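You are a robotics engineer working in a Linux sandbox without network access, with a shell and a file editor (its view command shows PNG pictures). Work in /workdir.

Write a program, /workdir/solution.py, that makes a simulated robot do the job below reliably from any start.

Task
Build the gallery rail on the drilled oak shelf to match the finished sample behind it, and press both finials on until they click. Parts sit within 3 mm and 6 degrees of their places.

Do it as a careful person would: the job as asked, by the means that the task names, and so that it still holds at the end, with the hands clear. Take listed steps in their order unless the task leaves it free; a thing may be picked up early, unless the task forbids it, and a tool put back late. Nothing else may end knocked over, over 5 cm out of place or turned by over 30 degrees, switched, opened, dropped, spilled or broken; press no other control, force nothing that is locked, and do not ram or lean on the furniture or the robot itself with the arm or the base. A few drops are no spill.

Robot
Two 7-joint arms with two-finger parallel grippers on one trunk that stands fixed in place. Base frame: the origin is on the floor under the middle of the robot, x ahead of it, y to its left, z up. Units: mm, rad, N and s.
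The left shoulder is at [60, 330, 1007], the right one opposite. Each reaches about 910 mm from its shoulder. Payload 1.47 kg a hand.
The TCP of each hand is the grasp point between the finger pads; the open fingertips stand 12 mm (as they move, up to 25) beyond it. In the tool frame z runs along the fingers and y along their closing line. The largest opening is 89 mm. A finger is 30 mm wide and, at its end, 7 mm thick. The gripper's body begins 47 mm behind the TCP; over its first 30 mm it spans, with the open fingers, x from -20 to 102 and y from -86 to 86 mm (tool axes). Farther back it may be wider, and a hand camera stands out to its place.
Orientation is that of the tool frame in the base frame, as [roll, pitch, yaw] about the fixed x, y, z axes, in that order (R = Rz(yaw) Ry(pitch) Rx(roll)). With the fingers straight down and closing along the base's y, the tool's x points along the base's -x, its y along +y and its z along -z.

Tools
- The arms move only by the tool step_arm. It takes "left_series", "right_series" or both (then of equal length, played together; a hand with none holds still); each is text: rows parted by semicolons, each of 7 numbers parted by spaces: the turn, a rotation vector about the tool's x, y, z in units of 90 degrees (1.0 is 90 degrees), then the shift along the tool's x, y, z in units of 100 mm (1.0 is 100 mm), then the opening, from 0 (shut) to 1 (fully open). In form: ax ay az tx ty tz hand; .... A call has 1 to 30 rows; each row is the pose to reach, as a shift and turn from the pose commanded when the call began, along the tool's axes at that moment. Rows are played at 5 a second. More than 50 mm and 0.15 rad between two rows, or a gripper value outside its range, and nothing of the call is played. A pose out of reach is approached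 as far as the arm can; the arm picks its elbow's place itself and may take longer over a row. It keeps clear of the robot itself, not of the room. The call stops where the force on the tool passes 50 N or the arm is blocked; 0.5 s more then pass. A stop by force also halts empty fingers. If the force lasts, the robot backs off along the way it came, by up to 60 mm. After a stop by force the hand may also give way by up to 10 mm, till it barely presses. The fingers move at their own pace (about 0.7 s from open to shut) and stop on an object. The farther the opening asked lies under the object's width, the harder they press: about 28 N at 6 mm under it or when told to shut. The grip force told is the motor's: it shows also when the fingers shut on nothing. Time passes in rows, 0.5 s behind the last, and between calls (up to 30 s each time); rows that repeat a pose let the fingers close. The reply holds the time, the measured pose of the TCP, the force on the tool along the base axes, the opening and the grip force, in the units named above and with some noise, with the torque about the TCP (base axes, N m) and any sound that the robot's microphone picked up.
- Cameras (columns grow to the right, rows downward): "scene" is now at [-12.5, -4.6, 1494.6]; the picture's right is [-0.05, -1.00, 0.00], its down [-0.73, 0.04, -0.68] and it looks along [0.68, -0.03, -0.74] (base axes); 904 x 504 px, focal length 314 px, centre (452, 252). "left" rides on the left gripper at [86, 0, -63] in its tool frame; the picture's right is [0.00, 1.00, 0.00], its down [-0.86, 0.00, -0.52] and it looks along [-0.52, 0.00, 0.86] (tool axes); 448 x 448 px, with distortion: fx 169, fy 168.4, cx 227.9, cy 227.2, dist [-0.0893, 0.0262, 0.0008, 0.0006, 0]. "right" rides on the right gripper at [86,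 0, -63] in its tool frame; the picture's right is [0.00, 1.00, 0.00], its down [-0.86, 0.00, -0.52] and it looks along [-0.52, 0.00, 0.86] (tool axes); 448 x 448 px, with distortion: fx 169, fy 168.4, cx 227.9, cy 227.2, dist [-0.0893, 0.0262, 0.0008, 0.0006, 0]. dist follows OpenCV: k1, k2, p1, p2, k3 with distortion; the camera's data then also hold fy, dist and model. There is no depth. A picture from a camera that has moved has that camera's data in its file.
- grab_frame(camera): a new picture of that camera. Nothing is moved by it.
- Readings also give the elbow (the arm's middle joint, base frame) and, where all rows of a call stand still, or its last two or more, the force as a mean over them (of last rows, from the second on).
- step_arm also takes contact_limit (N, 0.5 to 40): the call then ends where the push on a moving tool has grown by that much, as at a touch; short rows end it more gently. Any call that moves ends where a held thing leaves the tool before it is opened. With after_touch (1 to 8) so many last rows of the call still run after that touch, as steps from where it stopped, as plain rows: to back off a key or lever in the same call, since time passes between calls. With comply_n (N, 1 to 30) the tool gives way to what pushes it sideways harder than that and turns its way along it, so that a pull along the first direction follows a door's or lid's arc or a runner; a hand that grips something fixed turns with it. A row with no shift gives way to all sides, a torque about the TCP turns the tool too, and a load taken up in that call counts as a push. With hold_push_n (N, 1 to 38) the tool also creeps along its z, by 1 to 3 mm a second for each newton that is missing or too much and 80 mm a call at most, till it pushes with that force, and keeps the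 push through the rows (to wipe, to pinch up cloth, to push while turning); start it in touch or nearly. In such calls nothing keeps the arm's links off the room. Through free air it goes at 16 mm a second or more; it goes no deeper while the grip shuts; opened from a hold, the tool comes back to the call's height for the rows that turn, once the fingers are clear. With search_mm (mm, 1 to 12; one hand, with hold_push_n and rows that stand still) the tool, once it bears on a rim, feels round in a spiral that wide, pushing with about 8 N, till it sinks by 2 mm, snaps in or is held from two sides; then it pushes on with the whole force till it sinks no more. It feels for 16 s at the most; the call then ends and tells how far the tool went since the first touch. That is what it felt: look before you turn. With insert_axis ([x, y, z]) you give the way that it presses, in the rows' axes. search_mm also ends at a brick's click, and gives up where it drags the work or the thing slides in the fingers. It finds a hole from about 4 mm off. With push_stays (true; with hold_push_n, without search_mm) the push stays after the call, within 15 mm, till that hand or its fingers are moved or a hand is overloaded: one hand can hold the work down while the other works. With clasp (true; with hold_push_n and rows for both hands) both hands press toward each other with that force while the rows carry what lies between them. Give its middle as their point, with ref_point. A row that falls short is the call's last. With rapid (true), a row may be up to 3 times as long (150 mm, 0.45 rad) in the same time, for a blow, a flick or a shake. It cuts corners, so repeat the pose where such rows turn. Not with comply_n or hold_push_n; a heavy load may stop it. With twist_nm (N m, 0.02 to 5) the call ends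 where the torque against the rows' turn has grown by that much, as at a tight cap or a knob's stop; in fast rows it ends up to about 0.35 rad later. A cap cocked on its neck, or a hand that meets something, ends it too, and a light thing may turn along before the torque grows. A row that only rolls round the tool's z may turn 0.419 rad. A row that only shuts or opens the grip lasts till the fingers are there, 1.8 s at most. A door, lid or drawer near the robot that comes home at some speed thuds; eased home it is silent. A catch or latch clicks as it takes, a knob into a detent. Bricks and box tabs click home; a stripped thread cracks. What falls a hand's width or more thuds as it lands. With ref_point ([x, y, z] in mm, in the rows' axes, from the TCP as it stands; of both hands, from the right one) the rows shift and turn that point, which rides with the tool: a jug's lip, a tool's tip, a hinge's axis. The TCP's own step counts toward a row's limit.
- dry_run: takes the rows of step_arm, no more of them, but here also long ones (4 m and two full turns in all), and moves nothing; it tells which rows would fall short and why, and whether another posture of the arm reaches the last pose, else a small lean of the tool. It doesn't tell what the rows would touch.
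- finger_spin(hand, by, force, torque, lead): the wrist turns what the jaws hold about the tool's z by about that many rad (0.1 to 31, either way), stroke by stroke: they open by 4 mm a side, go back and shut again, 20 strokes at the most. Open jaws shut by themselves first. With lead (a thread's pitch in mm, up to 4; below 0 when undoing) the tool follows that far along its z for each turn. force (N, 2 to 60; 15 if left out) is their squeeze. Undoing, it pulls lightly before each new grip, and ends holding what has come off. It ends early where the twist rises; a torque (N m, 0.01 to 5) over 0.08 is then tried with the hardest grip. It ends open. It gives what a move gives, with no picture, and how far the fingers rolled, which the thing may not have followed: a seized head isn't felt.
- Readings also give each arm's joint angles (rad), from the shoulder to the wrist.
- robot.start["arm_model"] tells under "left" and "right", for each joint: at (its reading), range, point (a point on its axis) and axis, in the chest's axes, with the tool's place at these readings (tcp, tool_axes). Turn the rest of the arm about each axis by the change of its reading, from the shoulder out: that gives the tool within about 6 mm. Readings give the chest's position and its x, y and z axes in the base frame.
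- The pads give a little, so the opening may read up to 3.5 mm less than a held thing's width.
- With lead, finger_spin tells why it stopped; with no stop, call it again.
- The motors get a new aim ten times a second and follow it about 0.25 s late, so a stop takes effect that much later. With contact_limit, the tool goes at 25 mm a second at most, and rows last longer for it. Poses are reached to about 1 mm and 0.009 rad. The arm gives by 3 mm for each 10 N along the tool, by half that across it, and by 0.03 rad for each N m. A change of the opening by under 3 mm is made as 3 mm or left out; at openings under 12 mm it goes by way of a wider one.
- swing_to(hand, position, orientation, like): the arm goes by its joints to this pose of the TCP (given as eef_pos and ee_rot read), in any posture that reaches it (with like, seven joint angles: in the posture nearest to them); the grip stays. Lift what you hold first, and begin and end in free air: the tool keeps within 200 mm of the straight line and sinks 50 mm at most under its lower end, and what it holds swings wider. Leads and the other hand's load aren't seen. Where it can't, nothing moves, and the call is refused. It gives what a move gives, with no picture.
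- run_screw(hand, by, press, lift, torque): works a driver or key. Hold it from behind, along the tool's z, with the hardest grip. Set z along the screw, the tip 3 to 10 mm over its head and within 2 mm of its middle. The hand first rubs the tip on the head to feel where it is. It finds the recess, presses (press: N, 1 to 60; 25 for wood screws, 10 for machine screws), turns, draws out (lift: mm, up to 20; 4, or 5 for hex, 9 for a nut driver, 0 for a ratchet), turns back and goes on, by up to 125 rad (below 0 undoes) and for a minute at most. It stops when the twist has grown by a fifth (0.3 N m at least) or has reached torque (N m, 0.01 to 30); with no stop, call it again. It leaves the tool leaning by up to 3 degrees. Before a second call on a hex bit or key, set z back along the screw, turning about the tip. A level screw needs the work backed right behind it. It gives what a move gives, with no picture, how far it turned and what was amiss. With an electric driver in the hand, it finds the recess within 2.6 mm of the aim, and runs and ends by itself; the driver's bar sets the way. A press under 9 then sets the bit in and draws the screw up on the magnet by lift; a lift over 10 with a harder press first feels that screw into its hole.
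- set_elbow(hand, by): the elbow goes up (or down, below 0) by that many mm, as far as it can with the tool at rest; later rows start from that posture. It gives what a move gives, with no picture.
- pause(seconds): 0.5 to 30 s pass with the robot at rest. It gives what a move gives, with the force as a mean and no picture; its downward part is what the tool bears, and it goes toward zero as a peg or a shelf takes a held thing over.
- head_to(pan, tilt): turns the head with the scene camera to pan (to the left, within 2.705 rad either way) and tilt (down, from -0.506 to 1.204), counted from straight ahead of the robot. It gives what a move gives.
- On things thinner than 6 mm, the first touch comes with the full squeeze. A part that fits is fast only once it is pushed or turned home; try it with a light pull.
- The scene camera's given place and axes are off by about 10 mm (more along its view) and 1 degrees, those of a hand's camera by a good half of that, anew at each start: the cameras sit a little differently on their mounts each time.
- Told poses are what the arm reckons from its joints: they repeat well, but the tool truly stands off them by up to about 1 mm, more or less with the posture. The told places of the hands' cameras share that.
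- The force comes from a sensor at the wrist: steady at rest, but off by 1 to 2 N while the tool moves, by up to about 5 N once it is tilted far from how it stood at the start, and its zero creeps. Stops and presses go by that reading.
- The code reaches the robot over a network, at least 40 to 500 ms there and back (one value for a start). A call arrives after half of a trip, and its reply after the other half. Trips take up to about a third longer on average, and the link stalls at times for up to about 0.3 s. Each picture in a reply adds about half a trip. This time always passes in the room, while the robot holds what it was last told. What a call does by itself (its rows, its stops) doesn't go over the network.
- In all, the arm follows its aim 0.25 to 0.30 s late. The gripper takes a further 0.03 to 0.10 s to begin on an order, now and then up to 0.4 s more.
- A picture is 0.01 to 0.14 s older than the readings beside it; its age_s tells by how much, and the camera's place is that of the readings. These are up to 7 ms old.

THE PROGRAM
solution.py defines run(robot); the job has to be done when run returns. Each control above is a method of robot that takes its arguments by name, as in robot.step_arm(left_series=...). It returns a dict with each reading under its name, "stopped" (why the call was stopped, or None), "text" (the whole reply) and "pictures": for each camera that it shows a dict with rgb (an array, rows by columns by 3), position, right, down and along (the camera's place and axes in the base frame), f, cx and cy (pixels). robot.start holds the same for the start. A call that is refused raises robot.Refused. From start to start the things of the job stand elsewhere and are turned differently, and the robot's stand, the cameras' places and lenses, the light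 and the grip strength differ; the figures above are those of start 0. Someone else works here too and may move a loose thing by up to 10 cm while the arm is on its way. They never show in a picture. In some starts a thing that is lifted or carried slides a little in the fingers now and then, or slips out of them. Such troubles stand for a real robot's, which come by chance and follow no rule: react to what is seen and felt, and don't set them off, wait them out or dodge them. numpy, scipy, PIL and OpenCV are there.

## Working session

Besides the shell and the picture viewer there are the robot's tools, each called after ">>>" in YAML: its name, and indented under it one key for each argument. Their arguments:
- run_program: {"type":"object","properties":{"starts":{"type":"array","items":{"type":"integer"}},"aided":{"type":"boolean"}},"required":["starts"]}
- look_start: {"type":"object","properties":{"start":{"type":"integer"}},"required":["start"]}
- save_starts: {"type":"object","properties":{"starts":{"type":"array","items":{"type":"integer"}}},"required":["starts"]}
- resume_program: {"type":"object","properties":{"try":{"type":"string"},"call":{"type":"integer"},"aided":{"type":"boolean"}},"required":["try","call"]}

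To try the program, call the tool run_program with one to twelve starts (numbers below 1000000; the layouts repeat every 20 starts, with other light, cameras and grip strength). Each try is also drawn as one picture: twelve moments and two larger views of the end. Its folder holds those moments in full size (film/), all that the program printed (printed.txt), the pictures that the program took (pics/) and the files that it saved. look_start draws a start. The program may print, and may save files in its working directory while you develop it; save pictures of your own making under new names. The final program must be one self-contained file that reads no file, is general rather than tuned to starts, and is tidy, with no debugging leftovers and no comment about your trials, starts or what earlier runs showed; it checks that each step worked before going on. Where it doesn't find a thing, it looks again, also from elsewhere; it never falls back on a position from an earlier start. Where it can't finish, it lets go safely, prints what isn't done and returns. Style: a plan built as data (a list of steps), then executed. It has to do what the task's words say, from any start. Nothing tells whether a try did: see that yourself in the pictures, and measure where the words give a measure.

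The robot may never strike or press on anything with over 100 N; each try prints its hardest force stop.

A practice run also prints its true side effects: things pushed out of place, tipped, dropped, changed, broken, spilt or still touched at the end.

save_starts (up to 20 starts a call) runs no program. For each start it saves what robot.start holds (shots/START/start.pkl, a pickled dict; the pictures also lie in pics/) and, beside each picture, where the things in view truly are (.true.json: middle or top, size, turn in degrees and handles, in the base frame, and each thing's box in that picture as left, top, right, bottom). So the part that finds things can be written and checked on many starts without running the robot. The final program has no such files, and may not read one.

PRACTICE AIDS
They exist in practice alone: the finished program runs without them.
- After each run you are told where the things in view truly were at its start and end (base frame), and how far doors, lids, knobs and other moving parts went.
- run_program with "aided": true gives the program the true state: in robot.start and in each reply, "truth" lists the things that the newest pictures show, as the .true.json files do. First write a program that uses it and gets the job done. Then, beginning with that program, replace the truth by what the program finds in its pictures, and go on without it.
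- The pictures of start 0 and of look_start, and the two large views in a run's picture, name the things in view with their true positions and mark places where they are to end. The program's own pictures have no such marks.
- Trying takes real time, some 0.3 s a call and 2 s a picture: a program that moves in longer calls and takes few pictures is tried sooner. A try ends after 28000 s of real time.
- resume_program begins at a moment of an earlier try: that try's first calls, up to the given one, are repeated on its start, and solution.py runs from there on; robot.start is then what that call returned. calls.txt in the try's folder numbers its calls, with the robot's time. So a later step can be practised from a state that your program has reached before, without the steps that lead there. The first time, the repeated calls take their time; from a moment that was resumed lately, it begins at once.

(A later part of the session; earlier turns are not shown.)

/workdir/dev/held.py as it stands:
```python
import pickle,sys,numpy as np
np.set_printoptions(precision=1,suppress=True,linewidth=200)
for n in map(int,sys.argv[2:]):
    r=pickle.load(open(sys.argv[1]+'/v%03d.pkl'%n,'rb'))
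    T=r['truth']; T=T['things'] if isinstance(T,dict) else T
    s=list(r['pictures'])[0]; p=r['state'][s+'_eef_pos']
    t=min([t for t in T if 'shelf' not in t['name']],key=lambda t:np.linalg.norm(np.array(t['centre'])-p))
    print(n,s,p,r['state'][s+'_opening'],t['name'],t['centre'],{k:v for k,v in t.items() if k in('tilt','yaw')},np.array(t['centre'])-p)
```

View /workdir/dev/v.png

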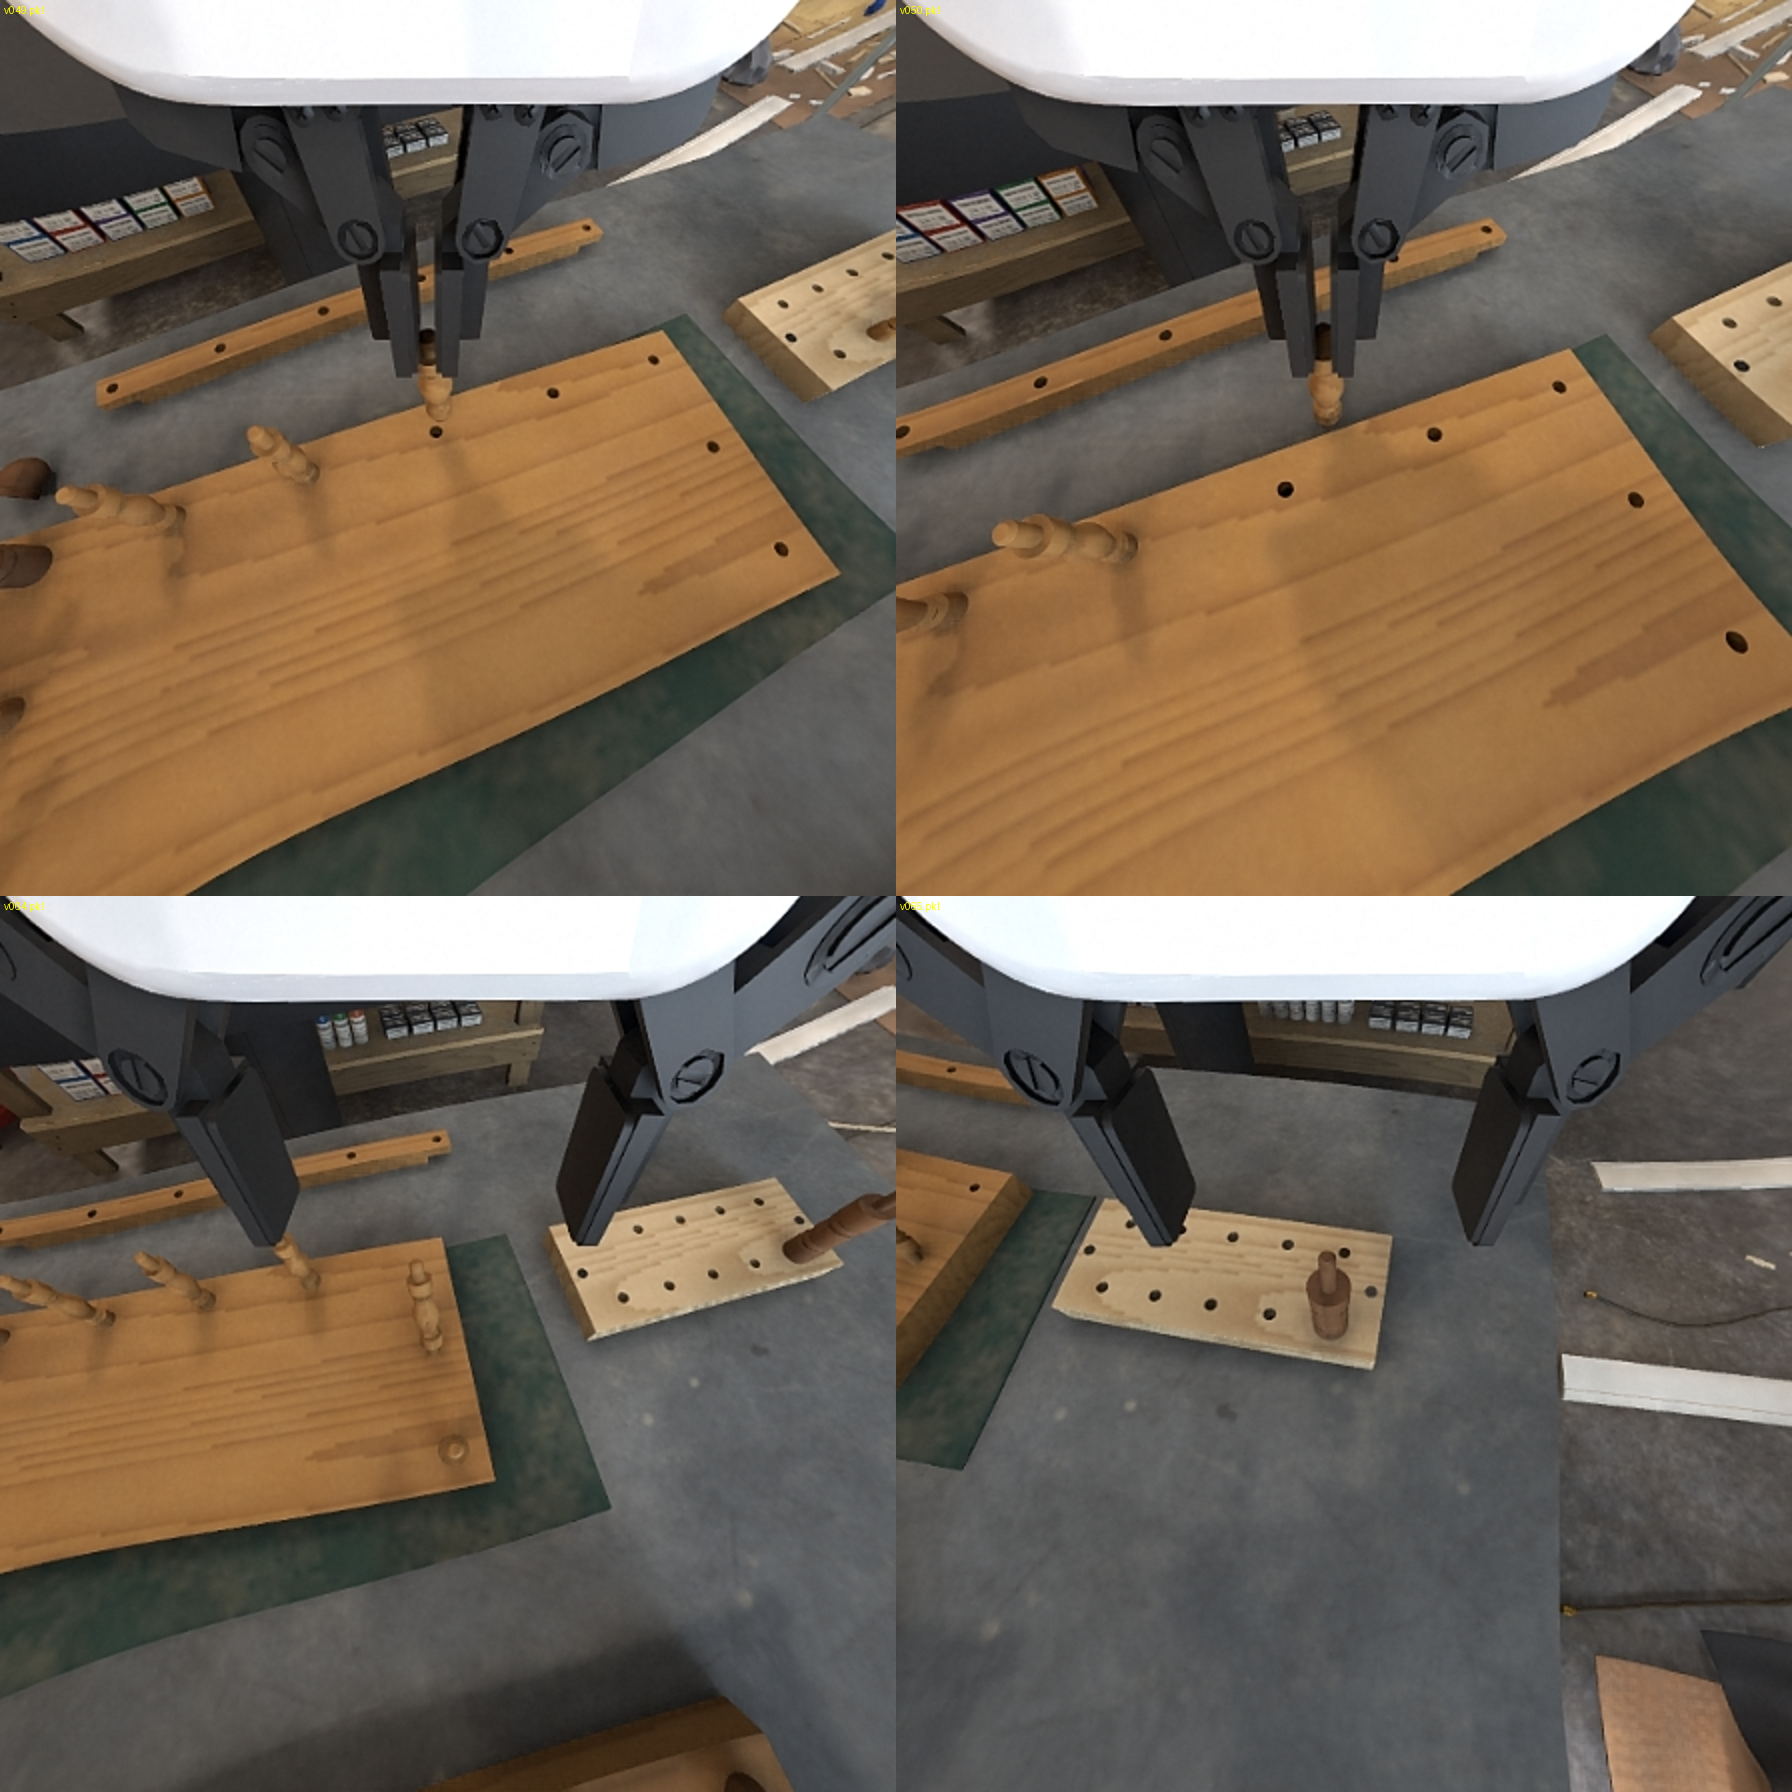

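```bash
cd /workdir; cut -c1-200 runs/022_start0/log.txt | grep -v "   sink" | sed -n 18,200p
```

```text
[c54 v24 t106] FOUND finial [ 640.79 -313.34  752.8 ] None
[c60 v27 t117]    fit 0.96 [  0.     0.     1.   741.75]
[c60 v27 t117] lead finial 0.55 [ 598.08 -237.61  740.27   67.61    0.  ] -> 1.00 [ 597.43 -241.43  753.5 ] [0. 0. 1.] 
[c60 v27 t117] FOUND finial [ 597.43 -241.43  753.5 ] None
[c60 v27 t117] ===== stand a spindle 1.40 right [676.76 263.13 780.88] [60.04 41.    0.  ] grip [ -8.21 -14.23  51.9 ] 29.00 -> [ 805.05 -190.46  784.24] [49.97 40.98  0.  ]
[c62 v28 t126] refresh rack [-0.66 -0.44  0.01  0.   -0.    0.23] 0.99
[c67 v28 t134] gripped 12.80 [0.  0.5 1.6] [-0.69  0.44  0.49  0.06  0.19 -0.31]
[c70 v29 t141] in hand [ 0.13  0.53  0.15  0.   -0.26  0.01] 0.43 at [ 805.03 -237.99  787.67]
[c70 v29 t141] in hand [-0.08  0.18  1.62 -0.03 -2.1  -0.03] 0.78 at [ 805.03 -237.99  787.67]
[c72 v30 t144] refresh shelf [ 0.2  -2.39 -0.09 -0.02 -0.    0.1 ] 0.93
[c76 v30 t151] flat at 8.29
[c87 v30 t163] put [0. 0.] from [-0.23  0.27 14.01 -0.02  0.08 -0.04] to [-1.22 -0.29  9.85  0.08  0.03  0.13] 12.80 True
[c99 v30 t177] put [2. 0.] from [ 1.61  0.53 14.11 -0.02  0.08  0.13] to [ 0.31  0.22  9.75 -0.07 -0.23  0.14] 12.80 True
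[c112 v30 t193] put [-1.    1.73] from [-1.27  1.69 13.77 -0.27 -0.11  0.03] to [-2.14  1.22  0.08  0.01 -0.32 -0.12] 12.80 True
[c116 v31 t198] after 0.12
[c116 v31 t198]    there? spindle [ 805.55 -192.75  761.21] [1.37]
[c116 v31 t198] ===== stand a spindle 1.64 left [724.38 262.82 781.27] [50.26 41.    0.  ] grip [-10.56 -12.59  51.9 ] 29.00 -> [ 745.56 -192.82  784.23] [-49.94  40.98  -0.02]
[c120 v32 t207] refresh rack [ 0.04  0.16  0.02  0.    0.   -0.22] 0.99
[c126 v32 t216] gripped 12.80 [ 0.1  0.  -0.1] [-0.06 -0.29 -0.07  0.05  0.08 -0.03]
[c129 v33 t223] in hand [ 0.02  0.64  0.04 -0.01 -0.49  0.01] 0.58 at [ 708.52 -241.58  786.15]
[c129 v33 t223] in hand [-0.5   0.2   1.11 -0.01 -0.89 -0.01] 0.62 at [ 708.52 -241.58  786.15]
[c131 v34 t226] refresh shelf [-0.3   2.37 -0.   -0.   -0.    0.01] 0.99
[c135 v34 t232] flat at 9.78
[c154 v34 t255] put [0. 0.] from [ 0.24  0.25 14.18 -0.13  0.13 -0.08] to [ 0.89 -0.37  0.21  0.31 -0.06 -0.02] 12.80 True
[c158 v35 t260] after 0.12
[c158 v35 t260]    there? spindle [ 745.27 -190.45  761.23] [1.27]
[c158 v35 t260] ===== stand a post 0.48 left [676.04 406.85 788.3 ] [-49.96  27.     0.01] grip [-7.32  8.73 46.36] 36.00 -> [ 683.29 -190.53  791.26] [-39.93  26.98  -0.02]
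[c160 v36 t265] refresh rack [ 0.08 -0.06  0.    0.   -0.   -0.01] 0.99
[c165 v36 t274] gripped 19.60 [ 0.3 -0.1 -0.2] [ 0.27 -0.04  0.42 -0.13  0.04 -0.16]
[c169 v37 t282] in hand [-0.23  0.23 -0.18  0.03  0.04  0.02] 0.90 at [ 635.06 -202.48  792.06]
[c169 v37 t282] in hand [-0.37  0.23 -0.08  0.02  0.01  0.02] 0.88 at [ 635.06 -202.48  792.06]
[c171 v38 t285] refresh shelf [ 0.73 -0.51  0.    0.   -0.   -0.04] 0.99
[c175 v38 t291] flat at 10.13
[c187 v38 t308] put [0. 0.] from [-0.34  0.21 13.28 -0.12 -0.04  0.03] to [-0.81  0.45 -0.2  -0.21 -0.12  0.14] 19.60 True
[c191 v39 t314] after 0.11
[c191 v39 t314]    there? post [ 683.89 -191.    761.26] [1.13]
[c191 v39 t314] ===== stand a spindle 0.25 left [676.19 298.79 781.29] [50.03 20.    0.01] grip [-5.5  -6.56 56.53] 29.00 -> [ 683.86 -118.99  784.24] [-39.97  19.98  -0.02]
[c193 v40 t321] refresh rack [ 0.22  0.12 -0.   -0.   -0.   -0.05] 0.99
[c198 v40 t328] gripped 12.80 [ 0.2  0.1 -0.1] [-0.14  0.44  0.82  0.21 -0.01 -0.04]
[c201 v41 t334] in hand [-0.21  0.64 -0.18  0.31 -0.14  0.12] 0.79 at [ 635.8  -119.59  785.62]
[c201 v41 t334] in hand [-0.28  0.59 -0.17  0.36 -0.31  0.14] 0.83 at [ 635.8  -119.59  785.62]
[c203 v42 t337] refresh shelf [-0.6   0.41  0.01  0.   -0.   -0.11] 0.99
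[c210 v42 t347] flat at 10.07
[c217 v42 t358] put [0. 0.] from [-0.03 -0.28 13.8   0.1  -0.06  0.09] to [-0.03 -0.17 -0.    0.1  -0.06  0.09] 12.80 True
[c221 v43 t364] after 0.28
[c221 v43 t364]    there? spindle [ 683.03 -118.47  761.25] [1.24]
[c221 v43 t364] ===== stand a spindle 0.13 left [676.38 334.93 781.29] [49.98 12.    0.  ] grip [-3.34 -3.99 57.5 ] 29.00 -> [683.14 -46.46 784.23] [-30.08  11.98  -0.02]
[c223 v44 t370] refresh rack [-0.32  0.1   0.   -0.    0.   -0.04] 0.98
[c231 v44 t381] gripped 12.80 [ 0.6 -0.6  0.4] [-0.06  0.3  -0.12 -0.1   0.26  0.03]
[c234 v45 t387] in hand [0.05 0.67 0.07 0.37 0.32 0.08] 0.92 at [636.03 -46.39 785.69]
[c234 v45 t387] in hand [-0.5   0.67  0.56  0.39  0.7   0.09] 0.92 at [636.03 -46.39 785.69]
[c236 v46 t389] refresh shelf [-0.08  0.27  0.02  0.01  0.   -0.02] 0.98
[c243 v46 t399] flat at 10.17
[c255 v46 t414] put [0. 0.] from [ 0.13  0.01 13.8   0.11  0.13 -0.12] to [-0.07 -0.41 -0.21  0.07  0.17 -0.12] 12.40 True
[c259 v47 t418] after 0.44
[c259 v47 t418]    there? spindle [683.04 -46.18 761.25] [1.45]
[c259 v47 t418] ===== stand a spindle 0.00 left [676.11 371.05 781.3 ] [-0.06 12.    0.  ] grip [-5.21  0.   57.5 ] 29.00 -> [683.17  25.82 784.24] [-30.1   11.98  -0.01]
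[c261 v48 t424] refresh rack [ 0.3  -0.45  0.03 -0.    0.   -0.08] 0.98
[c266 v48 t431] gripped 12.80 [ 0.4  0.  -0.2] [-0.    0.24  0.23 -0.07  0.09 -0.14]
[c269 v49 t436] in hand [-0.12  0.53 -0.11  0.49 -0.04  0.1 ] 0.85 at [635.11  24.95 784.93]
[c269 v49 t436] in hand [-0.16  0.53 -0.08  0.49 -0.01  0.1 ] 0.85 at [635.11  24.95 784.93]
[c271 v50 t439] refresh shelf [-0.05  0.35  0.03  0.    0.    0.  ] 0.98
[c275 v50 t446] flat at 10.06
[c285 v50 t459] put [0. 0.] from [ 0.25 -0.21 14.01 -0.15 -0.22  0.02] to [ 0.13 -0.34  0.31 -0.1  -0.22  0.03] 12.80 True
[c289 v51 t463] after 0.36
[c289 v51 t463]    there? spindle [683.12  26.17 761.27] [1.27]
[c289 v51 t463] ===== stand a spindle 0.13 left [724.29 298.51 781.33] [49.86 12.    0.  ] grip [-3.34 -3.99 57.5 ] 29.00 -> [683.24  98.17 784.26] [-20.09  11.98  -0.01]
[c291 v52 t468] refresh rack [ 0.09  0.55  0.01 -0.    0.    0.06] 0.99
[c296 v52 t475] gripped 12.80 [0.2 0.  0. ] [-0.57  0.62  0.12  0.29 -0.08  0.13]
[c299 v53 t480] in hand [-0.02  0.58  0.05  0.47 -0.11  0.1 ] 0.87 at [634.81  97.24 785.24]
[c299 v53 t480] in hand [-0.17  0.57  0.23  0.47 -0.12  0.1 ] 0.88 at [634.81  97.24 785.24]
[c301 v54 t482] refresh shelf [-0.19 -0.31 -0.01  0.    0.   -0.02] 0.99
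[c308 v54 t492] flat at 9.82
[c315 v54 t502] put [0. 0.] from [ 0.19 -0.38 13.71 -0.19 -0.09 -0.01] to [ 0.12 -0.11  0.01 -0.15 -0.05  0.  ] 12.40 True
[c319 v55 t507] after 0.43
[c319 v55 t507]    there? spindle [683.09  97.88 761.25] [1.38]
[c319 v55 t507] ===== stand a spindle 0.22 left [724.47 335.09 781.34] [49.92 20.    0.  ] grip [-5.5  -6.56 56.53] 29.00 -> [805.25 169.64 784.2 ] [-10.12  19.98  -0.01]
[c321 v56 t511] refresh rack [-0.21 -0.2   0.02 -0.    0.    0.11] 0.98
[c326 v56 t518] gripped 12.80 [ 0.4 -0.2  0.1] [ 0.13  0.61  0.47  0.16 -0.    0.12]
[c329 v57 t523] in hand [-0.03  0.26 -0.08  0.14  0.26  0.05] 0.69 at [805.89 217.22 785.27]
[c329 v57 t523] in hand [-0.24  0.3   0.11  0.18  0.52  0.06] 0.71 at [805.89 217.22 785.27]
[c331 v58 t525] refresh shelf [-0.1   0.1   0.   -0.    0.    0.06] 0.99
[c335 v58 t532] flat at 10.20
[c348 v58 t549] put [0. 0.] from [ 0.04  0.01 13.9   0.06  0.08 -0.04] to [-0.21 -0.52 -0.1   0.1   0.13 -0.02] 12.40 True
[c352 v59 t554] after 0.09
[c352 v59 t554]    there? spindle [804.94 169.8  761.2 ] [1.43]
[c352 v59 t554] ===== stand a spindle 0.12 left [724.23 370.94 781.36] [60.03 12.    0.  ] grip [-2.6  -4.51 57.5 ] 29.00 -> [744.94 169.86 784.22] [-10.05  11.98  -0.01]
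[c354 v60 t558] refresh rack [-0.05  0.41 -0.   -0.    0.   -0.07] 0.98
[c359 v60 t566] gripped 12.80 [0.4 0.3 0.4] [-0.52  0.04  0.87  0.05 -0.08  0.19]
[c362 v61 t571] in hand [-0.13  0.38 -0.08  0.34  0.13  0.07] 0.93 at [805.64 217.98 784.84]
[c362 v61 t571] in hand [-0.59  0.33  0.23  0.35  0.44  0.07] 0.93 at [805.64 217.98 784.84]
[c364 v62 t574] refresh shelf [ 0.37 -0.18 -0.   -0.   -0.   -0.05] 0.99
[c371 v62 t583] flat at 10.47
[c384 v62 t600] put [0. 0.] from [ 0.19 -0.25 14.   -0.13  0.16 -0.13] to [-0.41 -0.45 -0.2  -0.13  0.16 -0.13] 12.80 True
[c388 v63 t605] after 0.24
[c388 v63 t605]    there? spindle [745.46 169.68 761.22] [1.25]
[c388 v63 t605] ===== stand a post 0.00 left [724.26 407.32 788.36] [ 9.95 12.    0.  ] grip [-5.14 -0.91 48.54] 36.00 -> [683.47 169.79 791.24] [-10.1   11.98  -0.01]
[c390 v64 t608] refresh rack [ 0.06 -0.24  0.01 -0.    0.    0.07] 0.98
[c395 v64 t617] gripped 19.20 [ 0.  -0.2  0. ] [ 0.89 -0.29 -1.02 -0.06 -0.03  0.1 ]
[c398 v65 t622] in hand [-0.14 -0.08 -0.1  -0.32 -0.39 -0.07] 0.90 at [635.17 194.   792.56]
[c398 v65 t622] in hand [ 0.36 -0.07 -0.57 -0.29 -0.75 -0.07] 0.90 at [635.17 194.   792.56]
[c400 v66 t624] refresh shelf [-0.17 -0.12  0.   -0.   -0.    0.06] 0.99
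[c413 v66 t641] flat at 10.33
[c423 v66 t654] put [0. 0.] from [ 0.36 -0.17 13.8   0.1  -0.07 -0.19] to [ 0.06 -0.1  -0.2   0.04 -0.03 -0.2 ] 19.20 True
[c427 v67 t659] after 0.31
[c427 v67 t659]    there? post [683.09 169.61 761.24] [1.14]
[c427 v67 t659] ===== lay a short rail 0.03 right [ 755.4  -306.39  747.28] [ 9.02 14.99 -0.01] grip [ 3.51  0.   30.12] 36.00 -> [ 744.86 -190.43  814.27] [-0.04 14.98 -0.01]
[c431 v68 t665] refresh short rail [ 0.25 -0.21 -0.58 -0.    0.   -0.02] 0.99
[c437 v68 t673] gripped 20.10 [0.2 0.1 0.4] [-0.17 -0.5   0.52 -0.02  0.02 -0.22]
[c440 v69 t676] in hand [-0.04 -0.16 -0.41  0.11  0.17 -0.32] 0.95 at [ 743.48 -273.5   760.37]
[c440 v69 t676] in hand [-0.01 -0.16 -0.49  0.11  0.23 -0.32] 0.95 at [ 743.48 -273.5   760.37]
[c442 v70 t680] refresh shelf [-0.28 -1.1   0.   -0.    0.    0.35] 0.99
[c446 v70 t691] put [0. 0.] from [-0.09  0.06 28.1  -0.2   0.1   0.03] to [ 0.21 -0.13  0.29 -0.2  -0.07  0.03] 20.10 True
[c450 v71 t696] after 0.70
[c450 v71 t696] ===== lay a short rail 2.23 right [ 716.58 -395.79  747.29] [-17.69  15.02  -0.  ] grip [-16.49  -0.    30.12] 36.00 -> [762.68 -11.44 768.23] [ 0.31 14.98 -0.01]
[c452 v72 t701] refresh short rail [-0.39 -0.31 -0.42 -0.01 -0.03  0.06] 0.98
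[c457 v72 t708] gripped 20.10 [0.2 0.  0.2] [-0.07 -0.31 -0.25  0.06 -0.04 -0.15]
[c460 v73 t712] in hand [ 0.07 -0.   -0.11  0.09  0.02 -0.51] 0.96 at [ 762.44 -251.12  784.28]
[c460 v73 t712] in hand [ 0.06 -0.   -0.15  0.09  0.05 -0.51] 0.97 at [ 762.44 -251.12  784.28]
[c462 v74 t716] refresh shelf [ 1.01  0.5  -0.01 -0.    0.   -0.02] 0.99
[c469 v74 t724] put [0. 0.] from [-0.13  0.11  2.95  0.03  0.19 -0.13] to [-0.44 -0.39 -0.11  0.03  0.02 -0.13] 20.10 True
[c471 v74 t727] ===== lay a short rail 0.11 left [763.69 -10.94 768.23] [ 0.28 14.98 -0.01] grip [-36.49   0.    30.12] 36.00 -> [744.82 168.97 814.21] [ 0.28 14.98 -0.01]
[c475 v75 t735] refresh shelf [-0.22  0.71  0.01 -0.    0.   -0.37] 0.99
[c475 v75 t735] refresh short rail [-0.01 -0.46 -0.07 -0.    0.01 -0.13] 0.98
[c480 v75 t742] gripped 20.10 [ 0.  -0.3  0.2] [-0.01 -0.46  0.52 -0.07 -0.07 -0.04]
[c483 v76 t747] in hand [-0.15 -0.11 -0.14 -0.03  0.27  0.15] 0.98 at [782.   218.   780.53]
[c483 v76 t747] in hand [-0.16 -0.11 -0.15 -0.03  0.29  0.15] 0.98 at [782.   218.   780.53]
[c485 v77 t750] refresh shelf [-0.31  0.01  0.    0.    0.    0.  ] 1.00
[c489 v77 t760] put [0. 0.] from [-0.17 -0.   27.72  0.07  0.02 -0.21] to [ 0.39 -0.66  0.3   0.12 -0.26 -0.2 ] 20.10 True
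[c493 v78 t765] after 0.60
[c493 v78 t765] ===== lay the long rail 0.30 left [561.68  -3.25 747.39] [-90.2   15.04  -0.  ] grip [-6.49  0.   30.12] 36.00 -> [683.18 -10.21 814.27] [-90.09  15.01  -0.02]
[c495 v79 t771] refresh long rail [-0.87  0.46 -0.14  0.07  0.   -0.34] 0.98
[c500 v79 t777] gripped 20.10 [-0.3 -0.2  0.1] [ 0.54 -0.13  0.22  0.01 -0.07 -0.12]
[c503 v80 t781] in hand [ 0.03  0.12 -0.49  0.05 -0.02 -0.13] 0.95 at [635.33 -22.7  768.15]
[c503 v80 t781] in hand [ 0.02  0.12 -0.5   0.05 -0.01 -0.12] 0.94 at [635.33 -22.7  768.15]
[c505 v81 t784] refresh shelf [ 0.55  0.03  0.    0.   -0.    0.  ] 0.99
[c511 v81 t796] put [0. 0.] from [ 0.32 -0.04 20.76 -0.03  0.05 -0.05] to [ 0.42 -0.33  0.46 -0.03  0.05 -0.05] 20.10 True
[c515 v82 t802] after 0.43
[c515 v82 t802] ===== set a finial on its post 0.19 right [ 640.79 -313.34  752.8 ] [-11.38   9.99  -0.  ] grip [ 2.79  3.33 29.32] 35.00 -> [ 683.46 -190.18  833.05] [49.91  9.98 -0.01]
[c519 v83 t810] refresh finial [ -0.17  -0.26  -0.24   0.     0.01 -10.65] 0.97
[c524 v83 t817] gripped 18.40 [ 0.2 -0.2  0.2] [ 0.67  0.42 -0.82  0.25  0.05 -0.26]
[c527 v84 t822] in hand [ 0.16  0.35 -0.01  0.    0.15 -0.  ] 0.44 at [ 635.95 -202.18  765.56]
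[c527 v84 t822] in hand [ 0.03  0.38 -0.53 -0.    4.9  -0.  ] 0.45 at [ 635.95 -202.18  765.56]
[c529 v85 t825] refresh shelf [-0.82  0.03 -0.   -0.    0.    0.45] 0.99
[c533 v85 t831] put [0. 0.] from [ 0.02 -0.29 14.71 -0.01 -0.   -0.03] to [-0.34 -0.37  8.22  0.02  0.12 -0.05] 18.40 True
[c538 v85 t837] put [2. 0.] from [-1.77 -0.18 14.11 -0.01 -0.   -0.03] to [-2.69  0.   10.12 -0.05  0.03 -0.03] 18.40 True
[c544 v85 t844] put [-1.    1.73] from [ 1.11 -1.9  14.51 -0.01 -0.   -0.03] to [ 1.02 -1.5   8.11 -0.01 -0.   -0.03] 18.40 True
[c550 v85 t853] put [-1.    1.73] from [ 1.11 -1.9  14.51 -0.01 -0.   -0.03] to [-0.65 -1.67  1.62  0.02  0.12 -0.05] 18.40 True
[c554 v86 t858] after 0.49
[c554 v86 t858]    there? finial [ 684.07 -190.64  821.3 ] [0.73]
[c558 v86 t865] press [10.37 -0.02 -0.01] 4.00 [-0.27  0.17  2.3 ] [-0.2  0.1  0.1] 10.00
[c559 v86 t866] press [10.37 -0.02 -0.01] 1.00 [-0.07  0.47 -0.3 ] [-0.3  0.1  1.1] 10.00
[c560 v86 t867] press [10.37 -0.02 -0.01] -2.00 [ 0.53  0.47 -0.6 ] [-0.2 -0.2  4.3] 10.40
[c561 v86 t869] press [10.37 -0.02 -0.01] -5.00 [ 1.03  0.07 -0.9 ] [-0.4  0.3  7.4] 10.90
[c562 v86 t870] press [10.37 -0.02 -0.01] -8.00 [ 1.33  0.07 -1.  ] [-0.8 -0.1 10.1] 11.20
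[c563 v86 t871] press [10.37 -0.02 -0.01] -11.00 [ 1.63  0.37 -1.2 ] [-1.2 -0.4 13.4] 11.20
[c564 v86 t872] press [10.37 -0.02 -0.01] -14.00 [ 1.63  0.47 -1.4 ] [-1.  -0.5 16.9] 11.60
[c565 v86 t874] press [10.37 -0.02 -0.01] -17.00 [ 1.63  0.47 -1.7 ] [-1.1 -0.4 20.2] 11.20
[c566 v86 t875]    extra {'heard': 'snap'}
[c566 v86 t875] press [10.37 -0.02 -0.01] -20.00 [ 1.53  0.47 -2.4 ] [-1.3 -0.5 23.2] 10.90
[c567 v86 t877]    STOP stopped in row 3 (right hand): the held thing left the tool; the commanded pose is now the
[c568 v86 t878] ===== set a finial on its post 0.18 left [ 597.43 -241.43  753.5 ] [-50.45  20.01   0.  ] grip [-7.14  2.6  30.71] 35.00 -> [681.76 169.35 832.99] [-39.63  19.98  -0.01]
[c572 v87 t887] refresh finial [-0.18  0.6  -0.08  0.01 -0.02 -0.62] 0.92
[c577 v87 t894] gripped 18.00 [-0.3 -0.4  0.5] [ 0.11  0.29  0.45  0.09  0.1  -0.07]
[c580 v88 t901] in hand [ 0.06  0.39  0.12  0.04 -0.01  0.02] 0.83 at [633.47 180.87 765.  ]
[c580 v88 t901] in hand [-0.05  0.41  0.26  0.03  0.07  0.01] 0.80 at [633.47 180.87 765.  ]
[c582 v89 t904] refresh shelf [ 0.26 -0.    0.    0.   -0.   -0.49] 1.00
[c586 v89 t911] put [0. 0.] from [ 0.02 -0.33 14.13  0.04  0.08  0.04] to [ 0.86  0.13  2.94  0.01 -0.04 -0.07] 18.00 True
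[c590 v90 t915] after 0.44
[c590 v90 t915]    there? finial [683.57 169.89 821.24] [0.7]
[c594 v90 t922] press [-10.13  -0.02  -0.01] 4.00 [0.01 0.21 2.4 ] [ 0.  -0.2  0.1] 9.50
[c595 v90 t924] press [-10.13  -0.02  -0.01] 1.00 [ 0.31  0.11 -0.3 ] [ 0.1 -0.2  0.5] 9.50
[c596 v90 t925] press [-10.13  -0.02  -0.01] -2.00 [ 0.51 -0.09 -0.6 ] [-0.1  0.   3.7] 10.00
[c597 v90 t926] press [-10.13  -0.02  -0.01] -5.00 [ 0.91 -0.29 -0.7 ] [-0.7  0.2  7. ] 10.40
[c598 v90 t927] press [-10.13  -0.02  -0.01] -8.00 [ 0.81 -0.49 -0.9 ] [-0.4  0.1  9.6] 10.40
[c599 v90 t928] press [-10.13  -0.02  -0.01] -11.00 [ 1.31 -0.39 -1.2 ] [-0.8  0.  13.1] 10.90
[c600 v90 t930]    extra {'heard': 'snap'}
[c600 v90 t930] press [-10.13  -0.02  -0.01] -14.00 [ 1.11 -0.79 -2.3 ] [-1.4  0.3 15.2] 11.20
```

```bash
cd /workdir; python dev/held.py runs/022_start100 27 28 29; python dev/view.py runs/022_start100/v028.pkl runs/022_start100/v029.pkl runs/022_start0/v028.pkl runs/022_start0/v029.pkl -s 2 -c 2
```

```text
27 right [665.5, 248.5, 865.7] 88.9 turned spindle [676.0, 263.0, 781.0] {'yaw': -90.0, 'tilt': 0} [ 10.5  14.5 -84.7]
28 right [793.7, -251.3, 814.7] 12.8 turned spindle [805.0, -237.0, 786.0] {'yaw': -100.0, 'tilt': 0} [ 11.3  14.3 -28.7]
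29 right [793.2, -203.5, 852.8] 12.8 turned spindle [805.0, -190.0, 824.0] {'yaw': -100.0, 'tilt': 0} [ 11.8  13.5 -28.8]
```

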